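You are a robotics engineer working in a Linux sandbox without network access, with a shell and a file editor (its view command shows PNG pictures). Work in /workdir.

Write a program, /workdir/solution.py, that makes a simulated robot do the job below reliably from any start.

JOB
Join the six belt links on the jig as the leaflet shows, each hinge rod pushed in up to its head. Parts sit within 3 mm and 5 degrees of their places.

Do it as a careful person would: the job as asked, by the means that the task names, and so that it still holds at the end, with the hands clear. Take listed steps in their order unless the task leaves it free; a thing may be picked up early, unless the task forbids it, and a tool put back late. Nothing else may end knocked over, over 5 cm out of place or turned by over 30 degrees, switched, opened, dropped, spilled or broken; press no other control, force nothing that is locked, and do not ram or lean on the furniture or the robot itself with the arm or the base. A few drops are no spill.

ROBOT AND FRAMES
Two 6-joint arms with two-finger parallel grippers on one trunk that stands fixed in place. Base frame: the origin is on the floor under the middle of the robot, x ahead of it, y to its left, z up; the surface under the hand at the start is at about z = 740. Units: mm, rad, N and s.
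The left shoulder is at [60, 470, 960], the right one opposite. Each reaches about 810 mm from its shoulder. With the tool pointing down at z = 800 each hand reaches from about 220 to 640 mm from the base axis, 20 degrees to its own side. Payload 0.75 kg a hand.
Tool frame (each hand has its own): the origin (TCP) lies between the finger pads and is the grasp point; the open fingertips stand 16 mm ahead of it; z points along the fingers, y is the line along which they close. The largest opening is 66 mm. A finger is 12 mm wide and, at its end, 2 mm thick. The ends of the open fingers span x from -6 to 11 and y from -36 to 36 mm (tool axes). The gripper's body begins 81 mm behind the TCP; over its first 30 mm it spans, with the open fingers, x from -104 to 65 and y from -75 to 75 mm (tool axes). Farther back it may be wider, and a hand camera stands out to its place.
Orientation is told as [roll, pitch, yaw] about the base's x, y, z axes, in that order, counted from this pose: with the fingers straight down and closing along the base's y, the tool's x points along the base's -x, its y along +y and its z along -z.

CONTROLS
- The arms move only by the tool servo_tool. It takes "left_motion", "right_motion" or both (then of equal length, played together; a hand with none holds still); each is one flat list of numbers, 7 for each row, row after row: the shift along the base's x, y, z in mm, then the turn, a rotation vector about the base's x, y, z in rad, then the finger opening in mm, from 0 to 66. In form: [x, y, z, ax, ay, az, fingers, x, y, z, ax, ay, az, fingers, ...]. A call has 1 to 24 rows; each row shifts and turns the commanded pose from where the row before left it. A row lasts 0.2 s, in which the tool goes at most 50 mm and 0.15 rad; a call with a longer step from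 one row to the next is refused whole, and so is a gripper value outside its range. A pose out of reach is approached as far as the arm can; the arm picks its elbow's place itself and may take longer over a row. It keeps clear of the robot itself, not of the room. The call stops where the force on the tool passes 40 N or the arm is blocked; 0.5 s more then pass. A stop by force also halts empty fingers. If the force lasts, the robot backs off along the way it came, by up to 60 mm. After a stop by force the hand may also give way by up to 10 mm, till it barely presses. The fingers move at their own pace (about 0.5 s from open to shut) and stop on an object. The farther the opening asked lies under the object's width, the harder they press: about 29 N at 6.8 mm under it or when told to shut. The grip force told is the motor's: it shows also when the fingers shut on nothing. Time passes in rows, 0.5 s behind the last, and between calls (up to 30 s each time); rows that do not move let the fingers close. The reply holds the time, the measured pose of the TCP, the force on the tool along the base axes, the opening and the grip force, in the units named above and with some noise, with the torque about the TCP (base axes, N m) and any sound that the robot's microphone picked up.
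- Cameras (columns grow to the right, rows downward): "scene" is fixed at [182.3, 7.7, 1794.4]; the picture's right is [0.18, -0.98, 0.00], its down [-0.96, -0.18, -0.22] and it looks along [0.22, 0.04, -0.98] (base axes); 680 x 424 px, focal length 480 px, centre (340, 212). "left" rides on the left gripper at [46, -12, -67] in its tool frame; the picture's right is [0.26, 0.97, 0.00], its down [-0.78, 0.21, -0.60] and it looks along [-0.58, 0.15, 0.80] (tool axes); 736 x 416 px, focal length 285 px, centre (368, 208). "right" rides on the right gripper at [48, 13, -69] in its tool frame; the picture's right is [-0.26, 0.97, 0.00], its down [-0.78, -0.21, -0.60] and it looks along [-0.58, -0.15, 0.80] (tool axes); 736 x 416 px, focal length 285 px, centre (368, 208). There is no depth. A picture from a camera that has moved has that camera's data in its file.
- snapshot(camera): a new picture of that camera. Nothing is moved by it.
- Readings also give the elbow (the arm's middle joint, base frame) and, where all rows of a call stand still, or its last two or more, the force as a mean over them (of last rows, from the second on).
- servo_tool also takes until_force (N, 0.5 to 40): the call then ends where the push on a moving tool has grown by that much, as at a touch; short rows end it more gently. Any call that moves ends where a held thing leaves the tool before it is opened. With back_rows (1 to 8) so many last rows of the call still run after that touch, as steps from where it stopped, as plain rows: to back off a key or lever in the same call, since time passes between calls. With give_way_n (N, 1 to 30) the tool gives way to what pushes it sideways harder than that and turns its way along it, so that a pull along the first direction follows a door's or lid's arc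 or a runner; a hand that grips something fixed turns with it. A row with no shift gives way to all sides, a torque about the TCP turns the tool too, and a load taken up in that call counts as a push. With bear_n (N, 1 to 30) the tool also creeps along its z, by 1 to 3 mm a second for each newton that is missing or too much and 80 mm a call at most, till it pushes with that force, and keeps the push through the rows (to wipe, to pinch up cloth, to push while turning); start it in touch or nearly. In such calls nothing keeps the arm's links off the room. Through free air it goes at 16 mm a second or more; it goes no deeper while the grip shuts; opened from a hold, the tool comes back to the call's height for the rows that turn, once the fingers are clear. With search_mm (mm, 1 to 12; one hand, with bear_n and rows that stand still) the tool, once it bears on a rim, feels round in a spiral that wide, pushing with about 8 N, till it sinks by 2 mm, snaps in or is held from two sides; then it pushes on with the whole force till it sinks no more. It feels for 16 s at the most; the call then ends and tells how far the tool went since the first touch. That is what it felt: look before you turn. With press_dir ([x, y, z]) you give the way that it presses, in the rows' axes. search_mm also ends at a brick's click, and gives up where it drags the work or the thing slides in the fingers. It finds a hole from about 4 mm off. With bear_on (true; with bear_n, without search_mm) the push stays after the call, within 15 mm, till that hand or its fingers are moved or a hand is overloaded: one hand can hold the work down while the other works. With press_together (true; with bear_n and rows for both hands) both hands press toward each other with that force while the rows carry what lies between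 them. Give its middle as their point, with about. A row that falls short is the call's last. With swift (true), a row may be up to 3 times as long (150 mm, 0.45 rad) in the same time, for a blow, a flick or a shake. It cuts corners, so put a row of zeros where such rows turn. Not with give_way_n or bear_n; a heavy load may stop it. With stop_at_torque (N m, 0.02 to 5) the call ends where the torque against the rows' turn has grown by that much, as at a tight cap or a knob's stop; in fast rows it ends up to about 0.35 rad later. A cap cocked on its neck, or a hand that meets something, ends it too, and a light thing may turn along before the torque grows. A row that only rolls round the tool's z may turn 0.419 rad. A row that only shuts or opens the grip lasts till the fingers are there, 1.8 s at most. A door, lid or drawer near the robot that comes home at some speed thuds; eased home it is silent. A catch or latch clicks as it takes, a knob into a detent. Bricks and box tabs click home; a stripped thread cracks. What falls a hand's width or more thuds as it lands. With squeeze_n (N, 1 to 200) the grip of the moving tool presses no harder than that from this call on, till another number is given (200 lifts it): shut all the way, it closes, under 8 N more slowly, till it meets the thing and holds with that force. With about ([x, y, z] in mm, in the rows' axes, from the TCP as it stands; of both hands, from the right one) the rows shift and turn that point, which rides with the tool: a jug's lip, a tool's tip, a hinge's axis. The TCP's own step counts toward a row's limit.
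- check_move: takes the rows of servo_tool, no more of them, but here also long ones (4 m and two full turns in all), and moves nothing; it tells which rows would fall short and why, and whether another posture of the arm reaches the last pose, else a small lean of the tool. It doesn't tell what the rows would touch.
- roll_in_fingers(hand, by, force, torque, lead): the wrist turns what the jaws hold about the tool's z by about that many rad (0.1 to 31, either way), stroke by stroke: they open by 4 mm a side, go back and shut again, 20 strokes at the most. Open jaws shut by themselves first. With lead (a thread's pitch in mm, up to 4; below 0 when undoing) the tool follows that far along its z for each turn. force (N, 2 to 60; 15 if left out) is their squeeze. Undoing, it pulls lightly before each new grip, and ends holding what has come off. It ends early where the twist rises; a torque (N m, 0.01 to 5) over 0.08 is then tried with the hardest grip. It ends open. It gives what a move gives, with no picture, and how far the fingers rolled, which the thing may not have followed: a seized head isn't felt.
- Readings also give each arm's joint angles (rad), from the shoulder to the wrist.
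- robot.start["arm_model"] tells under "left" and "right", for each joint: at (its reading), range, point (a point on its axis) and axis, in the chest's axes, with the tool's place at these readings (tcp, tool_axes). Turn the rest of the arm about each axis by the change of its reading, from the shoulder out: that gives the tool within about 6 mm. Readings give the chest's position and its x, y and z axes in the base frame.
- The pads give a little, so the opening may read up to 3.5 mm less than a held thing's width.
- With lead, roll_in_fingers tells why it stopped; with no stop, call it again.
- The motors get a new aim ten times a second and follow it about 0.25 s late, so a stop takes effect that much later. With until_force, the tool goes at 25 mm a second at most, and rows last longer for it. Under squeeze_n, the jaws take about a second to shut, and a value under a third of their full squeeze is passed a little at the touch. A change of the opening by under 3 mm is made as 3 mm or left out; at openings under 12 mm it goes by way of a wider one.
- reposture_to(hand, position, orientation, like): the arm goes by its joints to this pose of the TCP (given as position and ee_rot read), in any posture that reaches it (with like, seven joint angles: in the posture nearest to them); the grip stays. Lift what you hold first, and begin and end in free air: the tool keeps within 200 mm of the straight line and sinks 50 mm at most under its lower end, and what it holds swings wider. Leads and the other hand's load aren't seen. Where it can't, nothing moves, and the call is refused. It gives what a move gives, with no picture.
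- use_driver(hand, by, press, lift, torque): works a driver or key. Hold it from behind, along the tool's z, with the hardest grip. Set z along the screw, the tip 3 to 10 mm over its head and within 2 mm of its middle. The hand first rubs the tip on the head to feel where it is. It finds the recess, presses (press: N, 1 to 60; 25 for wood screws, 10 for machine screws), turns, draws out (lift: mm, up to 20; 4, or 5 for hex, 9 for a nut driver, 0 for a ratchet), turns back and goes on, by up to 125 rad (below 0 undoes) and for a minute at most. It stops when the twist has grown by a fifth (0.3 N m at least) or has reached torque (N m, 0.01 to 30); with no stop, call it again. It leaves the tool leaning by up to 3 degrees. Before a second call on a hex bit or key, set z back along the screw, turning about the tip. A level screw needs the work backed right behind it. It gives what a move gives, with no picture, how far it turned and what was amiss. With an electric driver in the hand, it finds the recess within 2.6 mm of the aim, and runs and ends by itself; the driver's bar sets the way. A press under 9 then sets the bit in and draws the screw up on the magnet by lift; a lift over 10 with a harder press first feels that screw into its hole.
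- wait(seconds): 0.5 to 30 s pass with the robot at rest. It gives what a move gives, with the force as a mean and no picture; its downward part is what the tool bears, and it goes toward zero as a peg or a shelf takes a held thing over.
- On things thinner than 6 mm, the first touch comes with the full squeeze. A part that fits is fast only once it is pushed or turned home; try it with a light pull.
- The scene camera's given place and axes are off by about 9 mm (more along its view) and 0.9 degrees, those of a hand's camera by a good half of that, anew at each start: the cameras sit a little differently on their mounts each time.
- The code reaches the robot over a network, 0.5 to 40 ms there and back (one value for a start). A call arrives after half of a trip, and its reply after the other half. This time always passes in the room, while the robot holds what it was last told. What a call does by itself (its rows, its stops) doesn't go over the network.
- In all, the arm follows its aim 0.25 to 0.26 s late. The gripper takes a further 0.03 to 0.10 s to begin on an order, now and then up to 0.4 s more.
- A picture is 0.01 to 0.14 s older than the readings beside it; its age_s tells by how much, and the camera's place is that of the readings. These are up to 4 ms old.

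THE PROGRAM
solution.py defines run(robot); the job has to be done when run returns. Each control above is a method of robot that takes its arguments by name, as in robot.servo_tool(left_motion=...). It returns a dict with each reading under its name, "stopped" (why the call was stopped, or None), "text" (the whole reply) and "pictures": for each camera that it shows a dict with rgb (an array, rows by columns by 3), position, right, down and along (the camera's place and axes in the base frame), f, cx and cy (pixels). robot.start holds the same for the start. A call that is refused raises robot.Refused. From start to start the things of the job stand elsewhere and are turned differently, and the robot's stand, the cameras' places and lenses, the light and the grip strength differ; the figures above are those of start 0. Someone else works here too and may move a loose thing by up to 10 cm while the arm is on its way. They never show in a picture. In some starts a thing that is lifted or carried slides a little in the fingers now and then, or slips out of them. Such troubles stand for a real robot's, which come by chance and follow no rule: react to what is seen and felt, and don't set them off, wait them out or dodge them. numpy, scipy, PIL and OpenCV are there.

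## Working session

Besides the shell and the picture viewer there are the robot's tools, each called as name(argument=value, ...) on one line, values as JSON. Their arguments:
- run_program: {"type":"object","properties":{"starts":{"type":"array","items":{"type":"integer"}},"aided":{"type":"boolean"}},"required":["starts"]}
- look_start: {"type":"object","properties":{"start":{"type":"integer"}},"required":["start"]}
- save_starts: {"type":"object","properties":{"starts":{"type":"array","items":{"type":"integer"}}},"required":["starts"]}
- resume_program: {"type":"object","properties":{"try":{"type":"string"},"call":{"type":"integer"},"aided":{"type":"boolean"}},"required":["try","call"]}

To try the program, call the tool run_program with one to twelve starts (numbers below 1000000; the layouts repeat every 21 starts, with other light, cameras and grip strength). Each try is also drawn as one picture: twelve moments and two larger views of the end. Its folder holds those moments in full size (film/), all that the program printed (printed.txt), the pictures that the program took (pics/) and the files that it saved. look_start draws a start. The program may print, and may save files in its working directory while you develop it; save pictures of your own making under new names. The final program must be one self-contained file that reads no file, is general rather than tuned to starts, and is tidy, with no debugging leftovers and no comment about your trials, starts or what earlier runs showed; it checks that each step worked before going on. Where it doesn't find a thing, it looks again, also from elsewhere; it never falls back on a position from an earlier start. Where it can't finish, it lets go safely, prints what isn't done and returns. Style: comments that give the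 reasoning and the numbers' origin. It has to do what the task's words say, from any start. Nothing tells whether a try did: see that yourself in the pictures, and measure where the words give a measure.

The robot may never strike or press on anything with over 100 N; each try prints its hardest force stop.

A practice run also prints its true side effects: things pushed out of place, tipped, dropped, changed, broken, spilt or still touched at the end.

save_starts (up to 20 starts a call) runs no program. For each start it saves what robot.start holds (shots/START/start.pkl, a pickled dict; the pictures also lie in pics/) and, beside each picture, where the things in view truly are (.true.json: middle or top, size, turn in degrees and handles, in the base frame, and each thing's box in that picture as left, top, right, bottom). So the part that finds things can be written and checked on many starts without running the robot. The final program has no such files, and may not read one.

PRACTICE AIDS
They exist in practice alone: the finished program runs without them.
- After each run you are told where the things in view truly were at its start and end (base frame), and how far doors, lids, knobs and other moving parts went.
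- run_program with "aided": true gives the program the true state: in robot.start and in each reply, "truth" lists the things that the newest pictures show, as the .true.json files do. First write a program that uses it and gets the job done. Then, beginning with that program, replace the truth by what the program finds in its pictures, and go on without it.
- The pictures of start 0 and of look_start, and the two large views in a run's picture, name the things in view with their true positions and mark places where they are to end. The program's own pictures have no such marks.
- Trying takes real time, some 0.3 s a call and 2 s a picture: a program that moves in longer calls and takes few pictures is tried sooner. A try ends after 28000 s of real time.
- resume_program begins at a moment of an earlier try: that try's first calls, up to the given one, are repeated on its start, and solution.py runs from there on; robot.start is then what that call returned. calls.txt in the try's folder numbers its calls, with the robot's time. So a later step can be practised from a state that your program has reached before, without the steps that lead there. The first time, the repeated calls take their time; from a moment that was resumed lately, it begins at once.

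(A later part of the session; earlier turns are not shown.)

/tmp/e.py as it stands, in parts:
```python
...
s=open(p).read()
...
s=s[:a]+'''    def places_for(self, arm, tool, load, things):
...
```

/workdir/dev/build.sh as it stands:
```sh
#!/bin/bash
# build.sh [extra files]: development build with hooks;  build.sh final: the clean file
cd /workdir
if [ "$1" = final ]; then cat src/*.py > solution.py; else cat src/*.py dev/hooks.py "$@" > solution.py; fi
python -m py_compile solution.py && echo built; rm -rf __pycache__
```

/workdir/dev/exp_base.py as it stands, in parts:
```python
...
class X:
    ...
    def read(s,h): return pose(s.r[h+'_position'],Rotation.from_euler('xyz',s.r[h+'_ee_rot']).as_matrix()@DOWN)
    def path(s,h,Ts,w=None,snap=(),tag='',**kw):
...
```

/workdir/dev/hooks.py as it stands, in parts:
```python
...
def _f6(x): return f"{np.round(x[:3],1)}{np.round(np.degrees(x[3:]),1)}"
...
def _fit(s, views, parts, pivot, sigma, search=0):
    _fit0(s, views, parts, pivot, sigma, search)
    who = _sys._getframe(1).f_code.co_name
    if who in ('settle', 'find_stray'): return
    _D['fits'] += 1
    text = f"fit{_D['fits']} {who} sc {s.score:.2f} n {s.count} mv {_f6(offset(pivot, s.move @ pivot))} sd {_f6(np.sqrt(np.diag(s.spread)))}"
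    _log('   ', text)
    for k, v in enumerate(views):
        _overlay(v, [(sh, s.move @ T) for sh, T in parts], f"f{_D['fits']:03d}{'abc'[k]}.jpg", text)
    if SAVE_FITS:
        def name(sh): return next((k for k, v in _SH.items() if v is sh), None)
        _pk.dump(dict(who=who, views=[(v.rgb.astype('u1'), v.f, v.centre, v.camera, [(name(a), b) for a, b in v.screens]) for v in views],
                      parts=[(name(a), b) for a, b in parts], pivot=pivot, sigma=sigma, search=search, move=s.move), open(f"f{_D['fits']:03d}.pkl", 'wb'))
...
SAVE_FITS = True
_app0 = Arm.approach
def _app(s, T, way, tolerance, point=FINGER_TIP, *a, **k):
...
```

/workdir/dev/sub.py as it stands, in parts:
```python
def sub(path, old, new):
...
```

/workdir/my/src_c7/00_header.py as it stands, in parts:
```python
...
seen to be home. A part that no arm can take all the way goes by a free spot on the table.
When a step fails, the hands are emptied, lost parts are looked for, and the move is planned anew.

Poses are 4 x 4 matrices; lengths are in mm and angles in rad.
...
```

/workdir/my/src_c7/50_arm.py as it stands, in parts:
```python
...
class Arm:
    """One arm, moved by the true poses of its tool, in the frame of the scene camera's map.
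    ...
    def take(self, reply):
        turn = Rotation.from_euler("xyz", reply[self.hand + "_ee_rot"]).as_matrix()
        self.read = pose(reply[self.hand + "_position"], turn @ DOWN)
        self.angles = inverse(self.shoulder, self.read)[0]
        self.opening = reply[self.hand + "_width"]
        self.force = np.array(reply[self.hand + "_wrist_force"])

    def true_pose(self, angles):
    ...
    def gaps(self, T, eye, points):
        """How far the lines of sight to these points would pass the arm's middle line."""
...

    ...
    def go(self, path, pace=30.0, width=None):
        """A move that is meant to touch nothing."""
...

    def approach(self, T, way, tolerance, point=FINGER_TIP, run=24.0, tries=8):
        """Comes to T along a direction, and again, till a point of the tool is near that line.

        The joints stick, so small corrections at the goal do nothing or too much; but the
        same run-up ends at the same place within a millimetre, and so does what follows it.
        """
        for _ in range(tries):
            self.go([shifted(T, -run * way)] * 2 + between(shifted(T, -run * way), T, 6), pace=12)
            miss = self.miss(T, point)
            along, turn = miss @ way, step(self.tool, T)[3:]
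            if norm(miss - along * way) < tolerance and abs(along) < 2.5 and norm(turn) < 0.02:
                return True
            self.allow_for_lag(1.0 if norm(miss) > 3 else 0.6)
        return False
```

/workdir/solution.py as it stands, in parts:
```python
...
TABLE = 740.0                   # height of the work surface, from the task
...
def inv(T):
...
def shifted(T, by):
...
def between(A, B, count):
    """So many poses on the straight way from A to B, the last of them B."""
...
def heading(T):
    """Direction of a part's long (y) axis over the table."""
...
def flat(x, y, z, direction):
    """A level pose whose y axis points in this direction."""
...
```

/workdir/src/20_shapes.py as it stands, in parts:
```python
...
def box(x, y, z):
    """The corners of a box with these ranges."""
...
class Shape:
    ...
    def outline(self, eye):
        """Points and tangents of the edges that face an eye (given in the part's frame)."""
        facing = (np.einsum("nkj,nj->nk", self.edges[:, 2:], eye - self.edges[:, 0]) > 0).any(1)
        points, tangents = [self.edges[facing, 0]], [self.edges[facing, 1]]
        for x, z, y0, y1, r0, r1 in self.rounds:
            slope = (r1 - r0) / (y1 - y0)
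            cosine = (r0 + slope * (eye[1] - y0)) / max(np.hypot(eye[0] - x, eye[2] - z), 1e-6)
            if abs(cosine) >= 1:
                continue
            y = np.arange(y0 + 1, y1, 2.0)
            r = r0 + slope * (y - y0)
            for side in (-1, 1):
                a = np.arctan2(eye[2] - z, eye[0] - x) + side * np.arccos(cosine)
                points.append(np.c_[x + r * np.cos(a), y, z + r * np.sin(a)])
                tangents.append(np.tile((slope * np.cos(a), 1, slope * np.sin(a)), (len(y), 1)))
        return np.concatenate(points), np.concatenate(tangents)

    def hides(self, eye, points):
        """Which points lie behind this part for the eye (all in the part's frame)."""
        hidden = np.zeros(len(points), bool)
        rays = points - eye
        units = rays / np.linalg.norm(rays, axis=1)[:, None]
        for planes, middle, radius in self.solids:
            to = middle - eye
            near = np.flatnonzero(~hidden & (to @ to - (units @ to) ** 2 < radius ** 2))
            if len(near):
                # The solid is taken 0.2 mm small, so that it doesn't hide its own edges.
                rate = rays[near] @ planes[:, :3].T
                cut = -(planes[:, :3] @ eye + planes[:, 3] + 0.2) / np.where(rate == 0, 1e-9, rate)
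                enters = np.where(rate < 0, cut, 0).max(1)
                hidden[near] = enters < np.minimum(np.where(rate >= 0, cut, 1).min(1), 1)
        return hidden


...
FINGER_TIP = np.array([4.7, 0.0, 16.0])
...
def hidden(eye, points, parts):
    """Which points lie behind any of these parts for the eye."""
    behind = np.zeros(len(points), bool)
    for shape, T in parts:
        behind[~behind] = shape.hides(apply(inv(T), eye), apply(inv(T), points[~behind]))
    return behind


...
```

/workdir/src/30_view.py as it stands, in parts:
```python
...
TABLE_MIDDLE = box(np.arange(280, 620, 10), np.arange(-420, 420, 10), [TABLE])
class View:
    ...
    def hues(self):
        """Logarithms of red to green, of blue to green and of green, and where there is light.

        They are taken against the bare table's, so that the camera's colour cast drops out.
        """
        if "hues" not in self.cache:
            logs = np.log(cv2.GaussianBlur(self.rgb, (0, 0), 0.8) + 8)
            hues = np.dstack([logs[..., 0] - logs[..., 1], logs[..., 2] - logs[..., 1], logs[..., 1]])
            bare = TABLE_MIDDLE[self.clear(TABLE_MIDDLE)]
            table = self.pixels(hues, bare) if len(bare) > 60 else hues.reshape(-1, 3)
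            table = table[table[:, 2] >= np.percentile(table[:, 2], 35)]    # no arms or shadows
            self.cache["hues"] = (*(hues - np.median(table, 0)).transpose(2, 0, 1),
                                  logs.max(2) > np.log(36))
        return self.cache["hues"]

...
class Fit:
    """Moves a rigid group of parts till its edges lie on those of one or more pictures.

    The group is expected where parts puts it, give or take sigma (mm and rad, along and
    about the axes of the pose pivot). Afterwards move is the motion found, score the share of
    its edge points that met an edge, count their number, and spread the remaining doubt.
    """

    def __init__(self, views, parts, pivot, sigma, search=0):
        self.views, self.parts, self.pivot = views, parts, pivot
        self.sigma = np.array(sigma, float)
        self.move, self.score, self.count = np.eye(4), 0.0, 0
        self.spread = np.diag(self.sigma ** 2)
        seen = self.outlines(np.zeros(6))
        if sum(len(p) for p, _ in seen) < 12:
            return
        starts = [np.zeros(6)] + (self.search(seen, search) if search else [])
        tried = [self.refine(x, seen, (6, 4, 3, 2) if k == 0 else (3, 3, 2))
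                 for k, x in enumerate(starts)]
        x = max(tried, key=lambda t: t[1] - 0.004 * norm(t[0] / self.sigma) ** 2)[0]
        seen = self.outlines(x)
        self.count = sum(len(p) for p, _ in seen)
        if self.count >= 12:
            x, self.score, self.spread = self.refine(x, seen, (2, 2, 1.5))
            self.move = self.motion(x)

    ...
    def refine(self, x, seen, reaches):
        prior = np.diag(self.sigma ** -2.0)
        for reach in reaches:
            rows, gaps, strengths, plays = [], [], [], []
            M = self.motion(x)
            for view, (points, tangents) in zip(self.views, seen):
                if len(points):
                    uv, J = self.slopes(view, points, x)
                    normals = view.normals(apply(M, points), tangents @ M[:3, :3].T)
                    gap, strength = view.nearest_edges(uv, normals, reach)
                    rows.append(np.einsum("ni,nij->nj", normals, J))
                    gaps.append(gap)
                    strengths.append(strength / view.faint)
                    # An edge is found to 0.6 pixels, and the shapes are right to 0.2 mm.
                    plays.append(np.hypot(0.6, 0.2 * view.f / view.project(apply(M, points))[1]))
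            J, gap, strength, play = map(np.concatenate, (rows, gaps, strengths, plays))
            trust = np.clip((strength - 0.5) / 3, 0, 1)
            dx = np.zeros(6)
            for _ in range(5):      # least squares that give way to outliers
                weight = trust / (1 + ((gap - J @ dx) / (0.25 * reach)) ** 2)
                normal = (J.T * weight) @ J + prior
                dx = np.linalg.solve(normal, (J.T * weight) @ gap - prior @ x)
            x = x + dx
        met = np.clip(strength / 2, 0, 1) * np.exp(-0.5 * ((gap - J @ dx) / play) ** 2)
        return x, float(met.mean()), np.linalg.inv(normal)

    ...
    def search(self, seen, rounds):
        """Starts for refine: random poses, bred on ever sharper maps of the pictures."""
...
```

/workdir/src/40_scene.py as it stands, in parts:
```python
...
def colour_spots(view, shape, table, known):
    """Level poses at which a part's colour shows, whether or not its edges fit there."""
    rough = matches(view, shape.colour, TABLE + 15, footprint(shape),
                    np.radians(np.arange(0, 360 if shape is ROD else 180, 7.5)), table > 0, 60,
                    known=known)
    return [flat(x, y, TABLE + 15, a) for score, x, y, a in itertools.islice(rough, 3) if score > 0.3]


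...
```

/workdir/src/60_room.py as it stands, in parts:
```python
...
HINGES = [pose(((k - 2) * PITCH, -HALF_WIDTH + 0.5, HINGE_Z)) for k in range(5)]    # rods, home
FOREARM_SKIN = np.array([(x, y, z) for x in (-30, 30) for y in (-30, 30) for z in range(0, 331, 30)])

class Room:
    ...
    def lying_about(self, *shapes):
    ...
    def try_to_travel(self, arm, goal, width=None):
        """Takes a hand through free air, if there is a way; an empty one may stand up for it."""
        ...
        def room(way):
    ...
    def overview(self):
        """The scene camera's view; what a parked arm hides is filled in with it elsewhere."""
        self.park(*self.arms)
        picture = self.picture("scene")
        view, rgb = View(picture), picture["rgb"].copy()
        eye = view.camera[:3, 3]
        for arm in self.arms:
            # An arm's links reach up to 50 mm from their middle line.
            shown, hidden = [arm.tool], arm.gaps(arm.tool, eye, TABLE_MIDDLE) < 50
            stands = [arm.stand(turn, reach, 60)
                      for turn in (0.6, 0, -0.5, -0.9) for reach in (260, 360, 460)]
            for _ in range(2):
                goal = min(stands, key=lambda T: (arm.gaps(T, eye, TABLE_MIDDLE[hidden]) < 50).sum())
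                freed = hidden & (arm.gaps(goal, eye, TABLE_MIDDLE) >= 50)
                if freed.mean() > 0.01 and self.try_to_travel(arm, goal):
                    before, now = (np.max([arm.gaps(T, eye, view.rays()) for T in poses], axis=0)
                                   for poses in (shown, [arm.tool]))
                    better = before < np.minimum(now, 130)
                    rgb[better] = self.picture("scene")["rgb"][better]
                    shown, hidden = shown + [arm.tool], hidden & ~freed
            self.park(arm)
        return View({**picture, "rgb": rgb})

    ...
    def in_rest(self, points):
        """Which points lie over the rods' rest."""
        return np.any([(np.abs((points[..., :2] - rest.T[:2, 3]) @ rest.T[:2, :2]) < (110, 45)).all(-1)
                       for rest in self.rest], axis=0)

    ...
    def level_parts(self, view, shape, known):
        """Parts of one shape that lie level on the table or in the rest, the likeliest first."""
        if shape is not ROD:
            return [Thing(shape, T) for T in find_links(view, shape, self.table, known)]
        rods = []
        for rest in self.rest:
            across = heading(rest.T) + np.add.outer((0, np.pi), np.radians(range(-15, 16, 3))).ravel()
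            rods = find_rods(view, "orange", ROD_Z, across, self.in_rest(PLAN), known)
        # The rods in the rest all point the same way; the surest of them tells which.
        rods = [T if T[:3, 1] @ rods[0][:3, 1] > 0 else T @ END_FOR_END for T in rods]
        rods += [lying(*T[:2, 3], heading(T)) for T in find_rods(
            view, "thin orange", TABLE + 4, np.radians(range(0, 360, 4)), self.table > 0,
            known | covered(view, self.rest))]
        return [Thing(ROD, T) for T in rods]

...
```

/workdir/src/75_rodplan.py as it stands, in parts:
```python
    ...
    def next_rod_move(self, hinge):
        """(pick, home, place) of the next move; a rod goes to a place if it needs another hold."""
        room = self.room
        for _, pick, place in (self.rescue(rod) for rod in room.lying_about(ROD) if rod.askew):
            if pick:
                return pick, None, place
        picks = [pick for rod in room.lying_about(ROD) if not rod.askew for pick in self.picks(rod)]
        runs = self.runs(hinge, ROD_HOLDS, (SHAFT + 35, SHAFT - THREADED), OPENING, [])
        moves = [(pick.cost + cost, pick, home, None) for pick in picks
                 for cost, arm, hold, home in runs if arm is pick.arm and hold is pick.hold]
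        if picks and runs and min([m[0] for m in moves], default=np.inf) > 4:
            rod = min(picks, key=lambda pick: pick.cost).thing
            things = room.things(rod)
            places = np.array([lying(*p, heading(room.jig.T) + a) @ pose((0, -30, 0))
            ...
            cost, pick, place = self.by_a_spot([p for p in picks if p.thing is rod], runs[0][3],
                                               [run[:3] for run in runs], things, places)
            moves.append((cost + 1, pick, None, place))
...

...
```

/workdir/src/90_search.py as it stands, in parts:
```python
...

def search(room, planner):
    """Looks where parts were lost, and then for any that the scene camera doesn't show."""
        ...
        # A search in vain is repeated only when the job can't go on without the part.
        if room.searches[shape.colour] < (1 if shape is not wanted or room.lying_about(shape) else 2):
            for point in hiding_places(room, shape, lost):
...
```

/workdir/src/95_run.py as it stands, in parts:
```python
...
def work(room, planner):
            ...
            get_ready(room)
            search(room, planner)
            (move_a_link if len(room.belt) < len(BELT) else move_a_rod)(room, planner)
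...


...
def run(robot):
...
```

```bash
cd /workdir && cp -r src my/src_c8 && python - <<'EOF'
import sys; sys.path.insert(0,'dev')
from sub import sub
sub('src/00_header.py','''When a step fails, the hands are emptied, lost parts are looked for, and the move is planned anew.
''','''When a step fails, the hands are emptied, lost parts are looked for, a link that has fallen over is
set upright, and the move is planned anew.
''')
sub('src/20_shapes.py','''        facing = (np.einsum("nkj,nj->nk", self.edges[:, 2:], eye - self.edges[:, 0]) > 0).any(1)
        points, tangents = [self.edges[facing, 0]], [self.edges[facing, 1]]''','''        front = (np.einsum("nkj,nj->nk", self.edges[:, 2:], eye - self.edges[:, 0]) > 0).any(1)
        points, tangents = [self.edges[front, 0]], [self.edges[front, 1]]''')
sub('src/20_shapes.py','        hidden = np.zeros(len(points), bool)\n        rays','        behind = np.zeros(len(points), bool)\n        rays')
sub('src/20_shapes.py','np.flatnonzero(~hidden & (to','np.flatnonzero(~behind & (to')
sub('src/20_shapes.py','''                hidden[near] = enters < np.minimum(np.where(rate >= 0, cut, 1).min(1), 1)
        return hidden''','''                behind[near] = enters < np.minimum(np.where(rate >= 0, cut, 1).min(1), 1)
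        return behind''')
sub('src/30_view.py','''            hues = np.dstack([logs[..., 0] - logs[..., 1], logs[..., 2] - logs[..., 1], logs[..., 1]])
''','''            red, green, blue = logs.transpose(2, 0, 1)
            hues = np.dstack([red - green, blue - green, green])
''')
sub('src/30_view.py','''Afterwards move is the motion found, score the share of
    its edge points that met an edge, count their number, and spread the remaining doubt.
''','''Afterwards move is the motion found, count the number of
    the group's edge points that show, and score the share of them that met an edge.
''')
sub('src/30_view.py','        self.spread = np.diag(self.sigma ** 2)\n','')
sub('src/30_view.py','x, self.score, self.spread = self.refine','x, self.score = self.refine')
sub('src/30_view.py','        return x, float(met.mean()), np.linalg.inv(normal)','        return x, float(met.mean())')
sub('src/40_scene.py','''    return [flat(x, y, TABLE + 15, a) for score, x, y, a in itertools.islice(rough, 3) if score > 0.3]''','''    return [flat(x, y, TABLE + 15, a)
            for score, x, y, a in itertools.islice(rough, 3) if score > 0.3]''')
sub('src/50_arm.py','        self.force = np.array(reply[self.hand + "_wrist_force"])\n','')
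sub('src/50_arm.py','''point=FINGER_TIP, run=24.0, tries=8):''','''point=FINGER_TIP):''')
sub('src/50_arm.py','''        for _ in range(tries):
            self.go([shifted(T, -run * way)] * 2 + between(shifted(T, -run * way), T, 6), pace=12)''','''        start = shifted(T, -24 * way)
        for _ in range(8):
            self.go([start] * 2 + between(start, T, 6), pace=12)''')
sub('src/60_room.py','''FOREARM_SKIN = np.array([(x, y, z) for x in (-30, 30) for y in (-30, 30) for z in range(0, 331, 30)])''','''FOREARM_SKIN = box((-30, 30), (-30, 30), range(0, 331, 30))''')
sub('src/60_room.py','''            shown, hidden = [arm.tool], arm.gaps(arm.tool, eye, TABLE_MIDDLE) < 50
''','''            shown, behind = [arm.tool], TABLE_MIDDLE[arm.gaps(arm.tool, eye, TABLE_MIDDLE) < 50]
''')
sub('src/60_room.py','''                goal = min(stands, key=lambda T: (arm.gaps(T, eye, TABLE_MIDDLE[hidden]) < 50).sum())
                freed = hidden & (arm.gaps(goal, eye, TABLE_MIDDLE) >= 50)
                if freed.mean() > 0.01 and self.try_to_travel(arm, goal):''','''                goal = min(stands, key=lambda T: (arm.gaps(T, eye, behind) < 50).sum())
                freed = arm.gaps(goal, eye, behind) >= 50
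                if freed.sum() > 0.01 * len(TABLE_MIDDLE) and self.try_to_travel(arm, goal):''')
sub('src/60_room.py','shown, hidden = shown + [arm.tool], hidden & ~freed','shown, behind = shown + [arm.tool], behind[~freed]')
sub('src/60_room.py','''        return np.any([(np.abs((points[..., :2] - rest.T[:2, 3]) @ rest.T[:2, :2]) < (110, 45)).all(-1)
                       for rest in self.rest], axis=0)''','''        places = [(points[..., :2] - rest.T[:2, 3]) @ rest.T[:2, :2] for rest in self.rest]
        return np.any([(np.abs(p) < (110, 45)).all(-1) for p in places], axis=0)''')
sub('src/60_room.py','''            across = heading(rest.T) + np.add.outer((0, np.pi), np.radians(range(-15, 16, 3))).ravel()''','''            across = heading(rest.T) + np.radians(np.r_[-15:16:3, 165:196:3])''')
sub('src/75_rodplan.py','[run[:3] for run in runs]','[way[:3] for way in runs]')
sub('src/90_search.py','def search(room, planner):','def find_missing(room, planner):')
sub('src/90_search.py','''        if room.searches[shape.colour] < (1 if shape is not wanted or room.lying_about(shape) else 2):''','''        stuck = shape is wanted and not room.lying_about(shape)
        if room.searches[shape.colour] < 1 + stuck:''')
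sub('src/95_run.py','            search(room, planner)','            find_missing(room, planner)')
sub('dev/hooks.py'," sd {_f6(np.sqrt(np.diag(s.spread)))}","")
sub('dev/hooks.py',"_app0 = Arm.approach","""_tk0 = Arm.take
def _tk(s, reply): _tk0(s, reply); s.force = np.array(reply[s.hand + '_wrist_force'])
Arm.take = _tk
_app0 = Arm.approach""")
EOF
grep -n "approach(" src/*.py | cut -c1-170; for f in src/*.py; do echo "$f: [$(head -c 30 $f | head -1)] ... last: [$(tail -n 3 $f | cut -c1-20 | tr '\n' '|')]"; done; dev/build.sh final; grep -n -B3 -A3 "^# -------" solution.py | cut -c1-80 | grep -c . 
```

```text
src/50_arm.py:228:    def approach(self, T, way, tolerance, point=FINGER_TIP):
src/80_links.py:54:    arm.approach(shifted(pick.tool, -24 * pick.way), pick.way, 3)
src/80_links.py:57:    if not arm.approach(shifted(pick.tool, -24 * pick.way), pick.way, min(slack / 3, 2)):
src/80_links.py:103:    arm.approach(shifted(tool, 15 * UP), -UP, 3)
src/80_links.py:118:        arm.approach(shifted(tool, height * UP), -UP, tolerance, middle)
src/85_rods.py:51:        arm.approach(tool(SHAFT + 6), home[:3, 1], tolerance, apply(arm.load.T, POINT))
src/85_rods.py:139:    arm.approach(drawn_out(home, back + 8) @ hold.T, home[:3, 1], 1.2)
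src/00_header.py: ["""Sets six belt links on thei] ... last: [|Poses are 4 x 4 matr|"""|]
src/10_base.py: [import itertools] ... last: [    return pose((x, |||]
src/20_shapes.py: [# ----------------------------] ... last: [    return least|||]
src/30_view.py: [# ----------------------------] ... last: [            starts.a|        return start||]
src/40_scene.py: [# ----------------------------] ... last: [            break|    return best[1]||]
src/50_arm.py: [# ----------------------------] ... last: [        return False|||]
src/60_room.py: [# ----------------------------] ... last: [            for thin|                if s|                    |]
src/70_plan.py: [# ----------------------------] ... last: [                retu|        return None,||]
src/75_rodplan.py: [    # ------------------------] ... last: [                    |        return [choi||]
src/80_links.py: [# ----------------------------] ... last: [        set_on_table|||]
src/85_rods.py: [# ----------------------------] ... last: [        set_on_table|||]
src/90_search.py: [] ... last: [    room.lost = []|    room.park(*room.||]
src/95_run.py: [# ----------------------------] ... last: [        print(f"Not |    if len(room.clos|        print("Done:|]
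built
87
```

```bash
cd /workdir && python - <<'EOF'
import glob
fs=sorted(glob.glob('src/*.py'))
T=[open(f).read().strip('\n') for f in fs]
for k,f in enumerate(fs):
    nxt=T[k+1] if k+1<len(fs) else None
    tail='\n' if nxt is None or k==0 else '\n\n' if nxt.startswith('    ') else '\n\n\n'
    open(f,'w').write(T[k]+tail)
EOF
dev/build.sh final; grep -n -B3 "^ *# -------" solution.py | cut -c1-60 | head -70; wc -l solution.py; awk 'length>100' solution.py; dev/build.sh
```

```text
built
29-    """A step went wrong; the things have to be looked at
30-
31-
32:# -------------------------------------------------------
--
103-    return pose((x, y, z), rot("z", direction - np.pi / 
104-
105-
106:# ------------------------------------------------------
--
403-    return least
404-
405-
406:# ------------------------------------------------------
--
684-        return starts
685-
686-
687:# ------------------------------------------------------
--
899-    return best[1]
900-
901-
902:# ------------------------------------------------------
--
1143-        return False
1144-
1145-
1146:# -----------------------------------------------------
--
1207-        """How far a point lies inside the table's edge
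1208-        return self.table[cell_of(point)]
1209-
1210:    # -------------------------------------------------
--
1316-            if norm(arm.miss(goal)) > 60:
1317-                self.try_to_travel(arm, goal)
1318-
1319:    # -------------------------------------------------
--
1468-                    self.loose.append(thing)
1469-
1470-
1471:# -----------------------------------------------------
--
1774-                return pick, place
1775-        return None, None
1776-
1777:    # -------------------------------------------------
--
1816-            moves.append((cost + 1, pick, None, place))
1817-        return min(moves, key=lambda m: m[0], default=(
1818-
1819:    # -------------------------------------------------
--
1854-        return [choice[1:] for choice in sorted(found, 
1855-
1856-
1857:# -----------------------------------------------------
--
2027-        set_on_table(room, planner, pick.arm, place)
2028-
2029-
2030:# -----------------------------------------------------
--
2188-        set_on_table(room, planner, pick.arm, place)
2189-
2190-
2191:# -----------------------------------------------------
--
2375 solution.py
built
```

run_program(starts=[52,1034,1050,1058,29,32,33,34,35,36,39,40])

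```text
start 52: the program ran to its end; ended at 1623 s after 757 calls; force stops 0; side effects: none; picture: runs/029_start52/film.png
truly, at the start (base frame, mm): blue belt link middle [438.0, 260.0, 754.0], turned 76.0 degrees; white flight link middle [515.0, 421.0, 765.0], turned 127.0 degrees; blue belt link middle [510.0, 69.0, 754.0], turned 10.0 degrees; yellow marker link middle [379.0, 500.0, 754.0], turned 166.0 degrees; white flight link middle [372.0, 59.0, 765.0], turned 18.0 degrees; blue belt link middle [636.0, 535.0, 754.0], turned -134.0 degrees; hinge rod middle [366.0, -89.0, 769.0], turned -78.0 degrees; hinge rod middle [375.0, -128.0, 769.0], turned -78.0 degrees; hinge rod middle [383.0, -168.0, 769.0], turned -78.0 degrees; hinge rod middle [391.0, -207.0, 769.0], turned -78.0 degrees; hinge rod middle [399.0, -246.0, 769.0], turned -78.0 degrees; notched rod rest middle [392.0, -166.0, 755.0], turned -78.0 degrees
truly, at the end (base frame, mm): blue belt link middle [580.0, 85.0, 799.0], turned 91.0 degrees; white flight link middle [580.0, -15.0, 810.0], turned -90.0 degrees; blue belt link middle [580.0, 185.0, 799.0], turned 90.0 degrees; yellow marker link middle [580.0, 35.0, 799.0], turned 90.0 degrees; white flight link middle [580.0, 135.0, 810.0], turned 91.0 degrees; blue belt link middle [580.0, -65.0, 799.0], turned -90.0 degrees; hinge rod middle [572.0, 60.0, 791.0], turned -89.0 degrees; hinge rod middle [571.0, 10.0, 791.0], turned -90.0 degrees; hinge rod middle [572.0, -40.0, 791.0], turned -90.0 degrees
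truly, parts that move: spares box lid flap turns from 90 (shut) to 0 (open) degrees: 0 at the start, 0 to 0 on the way, 0 at the end
Trying again: the part isn't where it was
Done: the six links are joined, and each rod was seen to be in up to its head.

start 1034: the program ran to its end; ended at 1488 s after 558 calls; force stops 0; side effects: none; picture: runs/029_start1034/film.png
truly, at the start (base frame, mm): blue belt link middle [479.0, -19.0, 754.0], turned 102.0 degrees; white flight link middle [384.0, 222.0, 765.0], turned 152.0 degrees; blue belt link middle [391.0, 361.0, 754.0], turned 116.0 degrees; yellow marker link middle [509.0, 540.0, 754.0], turned 60.0 degrees; white flight link middle [559.0, 340.0, 765.0], turned 113.0 degrees; blue belt link middle [746.0, 387.0, 754.0], turned -14.0 degrees; hinge rod middle [470.0, -218.0, 769.0], turned -76.0 degrees; hinge rod middle [479.0, -257.0, 769.0], turned -76.0 degrees; hinge rod middle [489.0, -296.0, 769.0], turned -76.0 degrees; hinge rod middle [498.0, -335.0, 769.0], turned -76.0 degrees; hinge rod middle [507.0, -374.0, 769.0], turned -76.0 degrees; notched rod rest middle [498.0, -294.0, 755.0], turned -76.0 degrees
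truly, at the end (base frame, mm): blue belt link middle [580.0, 85.0, 799.0], turned -90.0 degrees; white flight link middle [580.0, -15.0, 810.0], turned 90.0 degrees; blue belt link middle [580.0, 185.0, 799.0], turned -90.0 degrees; yellow marker link middle [580.0, 35.0, 799.0], turned 90.0 degrees; white flight link middle [580.0, 135.0, 810.0], turned 90.0 degrees; blue belt link middle [827.0, 387.0, 754.0], turned -11.0 degrees
Trying again: the right arm stopped: stopped in row 5 (right hand): the held thing left the tool; the commanded pose is now the measured one
Trying again: the part isn't where it was
Trying again: no blue link is to be had
Trying again: no blue link is to be had
Trying again: no blue link is to be had
Trying again: no blue link is to be had
Trying again: no blue link is to be had
Trying again: no blue link is to be had
Trying again: no blue link is to be had
Trying again: no blue link is to be had
Trying again: no blue link is to be had
Not done: link 6 from the left (blue) isn't on the jig.
Not done: the rod of hinge 1 from the left isn't home.
Not done: the rod of hinge 2 from the left isn't home.
Not done: the rod of hinge 3 from the left isn't home.
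Not done: the rod of hinge 4 from the left isn't home.
Not done: the rod of hinge 5 from the left isn't home.

start 1050: the program ran to its end; ended at 1141 s after 556 calls; force stops 0; side effects: none; picture: runs/029_start1050/film.png
truly, at the start (base frame, mm): blue belt link middle [590.0, 338.0, 754.0], turned -174.0 degrees; white flight link middle [424.0, 423.0, 765.0], turned 11.0 degrees; blue belt link middle [384.0, 58.0, 754.0], turned -138.0 degrees; yellow marker link middle [331.0, 224.0, 754.0], turned -14.0 degrees; white flight link middle [559.0, 129.0, 765.0], turned -48.0 degrees; blue belt link middle [486.0, 294.0, 754.0], turned -145.0 degrees; hinge rod middle [415.0, -193.0, 769.0], turned -103.0 degrees; hinge rod middle [406.0, -232.0, 769.0], turned -103.0 degrees; hinge rod middle [396.0, -271.0, 769.0], turned -103.0 degrees; hinge rod middle [387.0, -310.0, 769.0], turned -103.0 degrees; hinge rod middle [378.0, -349.0, 769.0], turned -103.0 degrees; notched rod rest middle [406.0, -273.0, 755.0], turned -103.0 degrees
truly, at the end (base frame, mm): blue belt link middle [480.0, -65.0, 799.0], turned 90.0 degrees; white flight link middle [480.0, -15.0, 810.0], turned -90.0 degrees; blue belt link middle [480.0, 85.0, 799.0], turned -90.0 degrees; yellow marker link middle [480.0, 35.0, 799.0], turned -90.0 degrees; white flight link middle [480.0, 135.0, 810.0], turned -89.0 degrees; blue belt link middle [480.0, 185.0, 799.0], turned 91.0 degrees; hinge rod middle [414.0, -193.0, 769.0], turned -103.0 degrees; hinge rod middle [405.0, -232.0, 769.0], turned -103.0 degrees; hinge rod middle [396.0, -271.0, 769.0], turned -103.0 degrees; hinge rod middle [346.0, 88.0, 744.0], turned -91.0 degrees; hinge rod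 middle [470.0, 160.0, 791.0], turned -89.0 degrees
truly, parts that move: spares box lid flap turns from 90 (shut) to 0 (open) degrees: 0 at the start, 0 to 0 on the way, 0 at the end
Trying again: the rod doesn't go into its hinge
Trying again: there is no room to set the part down
Trying again: there is no room to set the part down
Trying again: there is no room to set the part down
Trying again: there is no room to set the part down
Trying again: there is no room to set the part down
Trying again: there is no room to set the part down
Trying again: there is no room to set the part down
Trying again: there is no room to set the part down
Trying again: there is no room to set the part down
Setting the part down where it is: there is no room to set the part down
Not done: the rod of hinge 2 from the left isn't home.
Not done: the rod of hinge 3 from the left isn't home.
Not done: the rod of hinge 4 from the left isn't home.
Not done: the rod of hinge 5 from the left isn't home.

start 1058: the program ran to its end; ended at 4066 s after 1290 calls; force stops 0; side effects: none; picture: runs/029_start1058/film.png
truly, at the start (base frame, mm): blue belt link middle [377.0, -47.0, 754.0], turned 78.0 degrees; white flight link middle [483.0, 267.0, 765.0], turned -169.0 degrees; blue belt link middle [321.0, 470.0, 754.0], turned -150.0 degrees; yellow marker link middle [339.0, 172.0, 754.0], turned 23.0 degrees; white flight link middle [355.0, 306.0, 765.0], turned 115.0 degrees; blue belt link middle [589.0, 313.0, 754.0], turned 161.0 degrees; hinge rod middle [392.0, -251.0, 769.0], turned -72.0 degrees; hinge rod middle [404.0, -289.0, 769.0], turned -72.0 degrees; hinge rod middle [417.0, -327.0, 769.0], turned -72.0 degrees; hinge rod middle [429.0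, -365.0, 769.0], turned -72.0 degrees; hinge rod middle [441.0, -403.0, 769.0], turned -72.0 degrees; notched rod rest middle [426.0, -324.0, 755.0], turned -72.0 degrees; leaflet middle [661.0, -24.0, 873.0], turned -103.0 degrees
truly, at the end (base frame, mm): blue belt link middle [480.0, 85.0, 799.0], turned 90.0 degrees; white flight link middle [480.0, 35.0, 810.0], turned 90.0 degrees; blue belt link middle [480.0, -15.0, 799.0], turned 90.0 degrees; yellow marker link middle [480.0, -65.0, 799.0], turned 90.0 degrees; white flight link middle [480.0, -115.0, 810.0], turned 90.0 degrees; blue belt link middle [489.0, -178.0, 772.0], turned 90.0 degrees; hinge rod middle [417.0, -327.0, 769.0], turned -72.0 degrees; hinge rod middle [429.0, -365.0, 769.0], turned -72.0 degrees; hinge rod middle [441.0, -403.0, 769.0], turned -72.0 degrees
Trying again: the part isn't where it was
Trying again: the part isn't where it was
Trying again: the link isn't in the fingers
Trying again: the left arm stopped: out of reach
Trying again: the part isn't where it was
Trying again: the right arm can't reach
Trying again: the right arm can't reach
Trying again: the fingers have missed the part
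Trying again: the link isn't in the fingers
Trying again: the link isn't in the fingers
Trying again: the part isn't where it was
Trying again: the link doesn't go down onto its teeth
Trying again: the part isn't where it was
Trying again: the part isn't where it was
Trying again: the part isn't where it was
Trying again: the link lies askew on the jig
Trying again: no blue link is to be had
Trying again: no blue link is to be had
Trying again: no blue link is to be had
Trying again: no blue link is to be had
Trying again: no blue link is to be had
Trying again: no blue link is to be had
Not done: link 6 from the left (blue) isn't on the jig.
Not done: the rod of hinge 1 from the left isn't home.
Not done: the rod of hinge 2 from the left isn't home.
Not done: the rod of hinge 3 from the left isn't home.
Not done: the rod of hinge 4 from the left isn't home.
Not done: the rod of hinge 5 from the left isn't home.

start 29: the program ran to its end; ended at 1559 s after 725 calls; force stops 0; side effects: none; picture: runs/029_start29/film.png
truly, at the start (base frame, mm): blue belt link middle [377.0, -47.0, 754.0], turned 78.0 degrees; white flight link middle [483.0, 267.0, 765.0], turned -169.0 degrees; blue belt link middle [321.0, 470.0, 754.0], turned -150.0 degrees; yellow marker link middle [339.0, 172.0, 754.0], turned 23.0 degrees; white flight link middle [355.0, 306.0, 765.0], turned 115.0 degrees; blue belt link middle [589.0, 313.0, 754.0], turned 161.0 degrees; hinge rod middle [392.0, -251.0, 769.0], turned -72.0 degrees; hinge rod middle [404.0, -289.0, 769.0], turned -72.0 degrees; hinge rod middle [417.0, -327.0, 769.0], turned -72.0 degrees; hinge rod middle [429.0, -365.0, 769.0], turned -72.0 degrees; hinge rod middle [441.0, -403.0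, 769.0], turned -72.0 degrees; notched rod rest middle [426.0, -324.0, 755.0], turned -72.0 degrees; leaflet middle [661.0, -24.0, 873.0], turned -103.0 degrees
truly, at the end (base frame, mm): blue belt link middle [480.0, 35.0, 799.0], turned 90.0 degrees; white flight link middle [480.0, 85.0, 810.0], turned 90.0 degrees; blue belt link middle [480.0, -115.0, 799.0], turned 90.0 degrees; yellow marker link middle [480.0, -15.0, 799.0], turned -90.0 degrees; white flight link middle [480.0, -65.0, 810.0], turned -89.0 degrees; blue belt link middle [480.0, 135.0, 799.0], turned 90.0 degrees; hinge rod middle [472.0, 10.0, 791.0], turned -90.0 degrees; hinge rod middle [472.0, -40.0, 791.0], turned -89.0 degrees; hinge rod middle [472.0, -90.0, 791.0], turned -89.0 degrees
Done: the six links are joined, and each rod was seen to be in up to its head.

start 32: the program ran to its end; ended at 1814 s after 775 calls; force stops 0; side effects: none; picture: runs/029_start32/film.png
truly, at the start (base frame, mm): blue belt link middle [300.0, 372.0, 754.0], turned -149.0 degrees; white flight link middle [595.0, 486.0, 765.0], turned 173.0 degrees; blue belt link middle [520.0, 370.0, 754.0], turned 106.0 degrees; yellow marker link middle [299.0, 581.0, 754.0], turned -168.0 degrees; white flight link middle [309.0, 2.0, 765.0], turned -85.0 degrees; blue belt link middle [517.0, 95.0, 754.0], turned -81.0 degrees; hinge rod middle [342.0, -86.0, 769.0], turned -86.0 degrees; hinge rod middle [345.0, -125.0, 769.0], turned -86.0 degrees; hinge rod middle [349.0, -165.0, 769.0], turned -86.0 degrees; hinge rod middle [352.0, -205.0, 769.0], turned -86.0 degrees; hinge rod middle [355.0, -245.0, 769.0], turned -86.0 degrees; notched rod rest middle [358.0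, -165.0, 755.0], turned -86.0 degrees; leaflet middle [709.0, -45.0, 873.0], turned -96.0 degrees
truly, at the end (base frame, mm): blue belt link middle [430.0, -65.0, 799.0], turned 89.0 degrees; white flight link middle [430.0, -15.0, 810.0], turned 89.0 degrees; blue belt link middle [430.0, 85.0, 799.0], turned -89.0 degrees; yellow marker link middle [430.0, 35.0, 799.0], turned 90.0 degrees; white flight link middle [430.0, 135.0, 810.0], turned -90.0 degrees; blue belt link middle [430.0, 185.0, 799.0], turned -89.0 degrees; hinge rod middle [422.0, 60.0, 791.0], turned -89.0 degrees; hinge rod middle [421.0, 10.0, 791.0], turned -90.0 degrees; hinge rod middle [421.0, -40.0, 791.0], turned -91.0 degrees
Done: the six links are joined, and each rod was seen to be in up to its head.

start 33: the program ran to its end; ended at 1328 s after 627 calls; force stops 0; side effects: none; picture: runs/029_start33/film.png
truly, at the start (base frame, mm): blue belt link middle [310.0, 351.0, 754.0], turned 32.0 degrees; white flight link middle [346.0, 173.0, 765.0], turned 20.0 degrees; blue belt link middle [576.0, 167.0, 754.0], turned -155.0 degrees; yellow marker link middle [478.0, 549.0, 754.0], turned -60.0 degrees; white flight link middle [407.0, -51.0, 765.0], turned 162.0 degrees; blue belt link middle [626.0, 356.0, 754.0], turned 127.0 degrees; hinge rod middle [487.0, -212.0, 769.0], turned -117.0 degrees; hinge rod middle [469.0, -248.0, 769.0], turned -117.0 degrees; hinge rod middle [451.0, -283.0, 769.0], turned -117.0 degrees; hinge rod middle [433.0, -319.0, 769.0], turned -117.0 degrees; hinge rod middle [415.0, -355.0, 769.0], turned -117.0 degrees; notched rod rest middle [459.0, -288.0, 755.0], turned -117.0 degrees
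truly, at the end (base frame, mm): blue belt link middle [480.0, 86.0, 799.0], turned -90.0 degrees; white flight link middle [480.0, 136.0, 810.0], turned -90.0 degrees; blue belt link middle [480.0, 186.0, 799.0], turned -90.0 degrees; yellow marker link middle [480.0, 35.0, 799.0], turned 91.0 degrees; white flight link middle [480.0, -15.0, 810.0], turned 91.0 degrees; blue belt link middle [480.0, -65.0, 799.0], turned 90.0 degrees; hinge rod middle [472.0, 160.0, 791.0], turned -90.0 degrees; hinge rod middle [472.0, 110.0, 791.0], turned -90.0 degrees; hinge rod middle [470.0, 60.0, 791.0], turned -90.0 degrees; hinge rod middle [472.0, 10.0, 791.0], turned -89.0 degrees; hinge rod middle [472.0, -40.0, 791.0], turned -90.0 degrees
Done: the six links are joined, and each rod was seen to be in up to its head.

start 34: the program ran to its end; ended at 1510 s after 717 calls; force stops 0; side effects: none; picture: runs/029_start34/film.png
truly, at the start (base frame, mm): blue belt link middle [263.0, 167.0, 754.0], turned -173.0 degrees; white flight link middle [541.0, 228.0, 765.0], turned 157.0 degrees; blue belt link middle [322.0, 338.0, 754.0], turned 21.0 degrees; yellow marker link middle [414.0, 213.0, 754.0], turned 57.0 degrees; white flight link middle [400.0, 48.0, 765.0], turned 146.0 degrees; blue belt link middle [560.0, 391.0, 754.0], turned -91.0 degrees; hinge rod middle [377.0, -179.0, 769.0], turned -98.0 degrees; hinge rod middle [372.0, -219.0, 769.0], turned -98.0 degrees; hinge rod middle [366.0, -259.0, 769.0], turned -98.0 degrees; hinge rod middle [361.0, -298.0, 769.0], turned -98.0 degrees; hinge rod middle [355.0, -338.0, 769.0], turned -98.0 degrees; notched rod rest middle [376.0, -260.0, 755.0], turned -98.0 degrees
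truly, at the end (base frame, mm): blue belt link middle [480.0, 85.0, 799.0], turned 90.0 degrees; white flight link middle [480.0, 35.0, 810.0], turned 90.0 degrees; blue belt link middle [480.0, -15.0, 799.0], turned -90.0 degrees; yellow marker link middle [480.0, -65.0, 799.0], turned 90.0 degrees; white flight link middle [480.0, -115.0, 810.0], turned 90.0 degrees; blue belt link middle [480.0, -165.0, 799.0], turned 90.0 degrees; hinge rod middle [472.0, 61.0, 791.0], turned -90.0 degrees; hinge rod middle [472.0, 11.0, 791.0], turned -90.0 degrees; hinge rod middle [472.0, -40.0, 791.0], turned -90.0 degrees; hinge rod middle [472.0, -89.0, 791.0], turned -90.0 degrees; hinge rod middle [472.0, -140.0, 791.0], turned -90.0 degrees
Trying again: the left arm stopped: stopped in row 6 (left hand): the held thing left the tool; the commanded pose is now the measured one
Done: the six links are joined, and each rod was seen to be in up to its head.

start 35: the program ran to its end; ended at 1530 s after 721 calls; force stops 0; side effects: none; picture: runs/029_start35/film.png
truly, at the start (base frame, mm): blue belt link middle [299.0, 583.0, 754.0], turned 125.0 degrees; white flight link middle [311.0, 368.0, 765.0], turned 93.0 degrees; blue belt link middle [419.0, 507.0, 754.0], turned 69.0 degrees; yellow marker link middle [531.0, 305.0, 754.0], turned 160.0 degrees; white flight link middle [373.0, 132.0, 765.0], turned 2.0 degrees; blue belt link middle [677.0, 542.0, 754.0], turned -142.0 degrees; hinge rod middle [492.0, -147.0, 769.0], turned -101.0 degrees; hinge rod middle [484.0, -187.0, 769.0], turned -101.0 degrees; hinge rod middle [476.0, -226.0, 769.0], turned -101.0 degrees; hinge rod middle [469.0, -265.0, 769.0], turned -101.0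 degrees; hinge rod middle [461.0, -305.0, 769.0], turned -101.0 degrees; notched rod rest middle [486.0, -228.0, 755.0], turned -101.0 degrees; leaflet middle [740.0, 117.0, 873.0], turned -92.0 degrees
truly, at the end (base frame, mm): blue belt link middle [480.0, -65.0, 799.0], turned 90.0 degrees; white flight link middle [480.0, -15.0, 810.0], turned -89.0 degrees; blue belt link middle [480.0, 185.0, 799.0], turned -90.0 degrees; yellow marker link middle [480.0, 35.0, 799.0], turned -89.0 degrees; white flight link middle [480.0, 135.0, 810.0], turned -90.0 degrees; blue belt link middle [480.0, 85.0, 799.0], turned -89.0 degrees; hinge rod middle [472.0, 60.0, 791.0], turned -89.0 degrees; hinge rod middle [472.0, -40.0, 791.0], turned -90.0 degrees; hinge rod middle [472.0, 10.0, 791.0], turned -89.0 degrees
truly, parts that move: spares box lid flap turns from 90 (shut) to 0 (open) degrees: 0 at the start, 0 to 0 on the way, 0 at the end
Done: the six links are joined, and each rod was seen to be in up to its head.

start 36: the program ran to its end; ended at 1438 s after 677 calls; force stops 0; side effects: none; picture: runs/029_start36/film.png
truly, at the start (base frame, mm): blue belt link middle [380.0, 240.0, 754.0], turned 114.0 degrees; white flight link middle [393.0, 102.0, 765.0], turned -27.0 degrees; blue belt link middle [581.0, 346.0, 754.0], turned 113.0 degrees; yellow marker link middle [353.0, 445.0, 754.0], turned 0.0 degrees; white flight link middle [332.0, 342.0, 765.0], turned -97.0 degrees; blue belt link middle [545.0, 520.0, 754.0], turned -137.0 degrees; hinge rod middle [468.0, -175.0, 769.0], turned -84.0 degrees; hinge rod middle [472.0, -215.0, 769.0], turned -84.0 degrees; hinge rod middle [477.0, -254.0, 769.0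], turned -84.0 degrees; hinge rod middle [481.0, -294.0, 769.0], turned -84.0 degrees; hinge rod middle [486.0, -334.0, 769.0], turned -84.0 degrees; notched rod rest middle [486.0, -253.0, 755.0], turned -84.0 degrees
truly, at the end (base frame, mm): blue belt link middle [530.0, 135.0, 799.0], turned 91.0 degrees; white flight link middle [530.0, 85.0, 810.0], turned -89.0 degrees; blue belt link middle [530.0, 35.0, 799.0], turned 90.0 degrees; yellow marker link middle [530.0, -15.0, 799.0], turned 90.0 degrees; white flight link middle [530.0, -65.0, 810.0], turned 90.0 degrees; blue belt link middle [530.0, -115.0, 799.0], turned -90.0 degrees; hinge rod middle [522.0, -90.0, 791.0], turned -90.0 degrees; hinge rod middle [521.0, 10.0, 791.0], turned -90.0 degrees; hinge rod middle [522.0, -39.0, 791.0], turned -90.0 degrees; hinge rod middle [521.0, 60.0, 791.0], turned -90.0 degrees
Done: the six links are joined, and each rod was seen to be in up to its head.

start 39: the program ran to its end; ended at 1412 s after 677 calls; force stops 0; side effects: none; picture: runs/029_start39/film.png
truly, at the start (base frame, mm): blue belt link middle [448.0, -28.0, 754.0], turned 43.0 degrees; white flight link middle [571.0, 304.0, 765.0], turned 173.0 degrees; blue belt link middle [349.0, 147.0, 754.0], turned 23.0 degrees; yellow marker link middle [378.0, 453.0, 754.0], turned 166.0 degrees; white flight link middle [633.0, 162.0, 765.0], turned 80.0 degrees; blue belt link middle [732.0, 363.0, 754.0], turned 92.0 degrees; hinge rod middle [584.0, -187.0, 769.0], turned -94.0 degrees; hinge rod middle [582.0, -227.0, 769.0], turned -94.0 degrees; hinge rod middle [579.0, -267.0, 769.0], turned -94.0 degrees; hinge rod middle [577.0, -307.0, 769.0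], turned -94.0 degrees; hinge rod middle [574.0, -347.0, 769.0], turned -94.0 degrees
truly, at the end (base frame, mm): blue belt link middle [530.0, 35.0, 799.0], turned 90.0 degrees; white flight link middle [530.0, -65.0, 810.0], turned -90.0 degrees; blue belt link middle [530.0, 135.0, 799.0], turned -89.0 degrees; yellow marker link middle [530.0, -15.0, 799.0], turned 90.0 degrees; white flight link middle [530.0, 85.0, 810.0], turned 90.0 degrees; blue belt link middle [530.0, -115.0, 799.0], turned 90.0 degrees; hinge rod middle [522.0, -90.0, 791.0], turned -90.0 degrees; hinge rod middle [522.0, 110.0, 791.0], turned -89.0 degrees; hinge rod middle [522.0, 60.0, 791.0], turned -90.0 degrees; hinge rod middle [522.0, 10.0, 791.0], turned -90.0 degrees; hinge rod middle [522.0, -40.0, 791.0], turned -90.0 degrees
Done: the six links are joined, and each rod was seen to be in up to its head.

start 40: the program ran to its end; ended at 1393 s after 653 calls; force stops 0; side effects: none; picture: runs/029_start40/film.png
truly, at the start (base frame, mm): blue belt link middle [370.0, 213.0, 754.0], turned -175.0 degrees; white flight link middle [434.0, 356.0, 765.0], turned 112.0 degrees; blue belt link middle [333.0, 25.0, 754.0], turned -8.0 degrees; yellow marker link middle [330.0, 523.0, 754.0], turned -119.0 degrees; white flight link middle [617.0, 268.0, 765.0], turned 175.0 degrees; blue belt link middle [646.0, 367.0, 754.0], turned 99.0 degrees; hinge rod middle [402.0, -306.0, 769.0], turned -53.0 degrees; hinge rod middle [427.0, -338.0, 769.0], turned -53.0 degrees; hinge rod middle [451.0, -370.0, 769.0], turned -53.0 degrees; hinge rod middle [475.0, -402.0, 769.0], turned -53.0 degrees; hinge rod middle [499.0, -433.0, 769.0], turned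 -53.0 degrees; notched rod rest middle [458.0, -364.0, 755.0], turned -53.0 degrees
truly, at the end (base frame, mm): blue belt link middle [480.0, 135.0, 799.0], turned 90.0 degrees; white flight link middle [480.0, 85.0, 810.0], turned -90.0 degrees; blue belt link middle [480.0, 35.0, 799.0], turned 90.0 degrees; yellow marker link middle [480.0, -15.0, 799.0], turned 90.0 degrees; white flight link middle [480.0, -65.0, 810.0], turned -89.0 degrees; blue belt link middle [480.0, -115.0, 799.0], turned 91.0 degrees; hinge rod middle [472.0, -90.0, 791.0], turned -89.0 degrees; hinge rod middle [471.0, -40.0, 791.0], turned -90.0 degrees; hinge rod middle [472.0, 10.0, 791.0], turned -90.0 degrees; hinge rod middle [472.0, 110.0, 791.0], turned -90.0 degrees; hinge rod middle [472.0, 60.0, 791.0], turned -90.0 degrees
Done: the six links are joined, and each rod was seen to be in up to its head.
```

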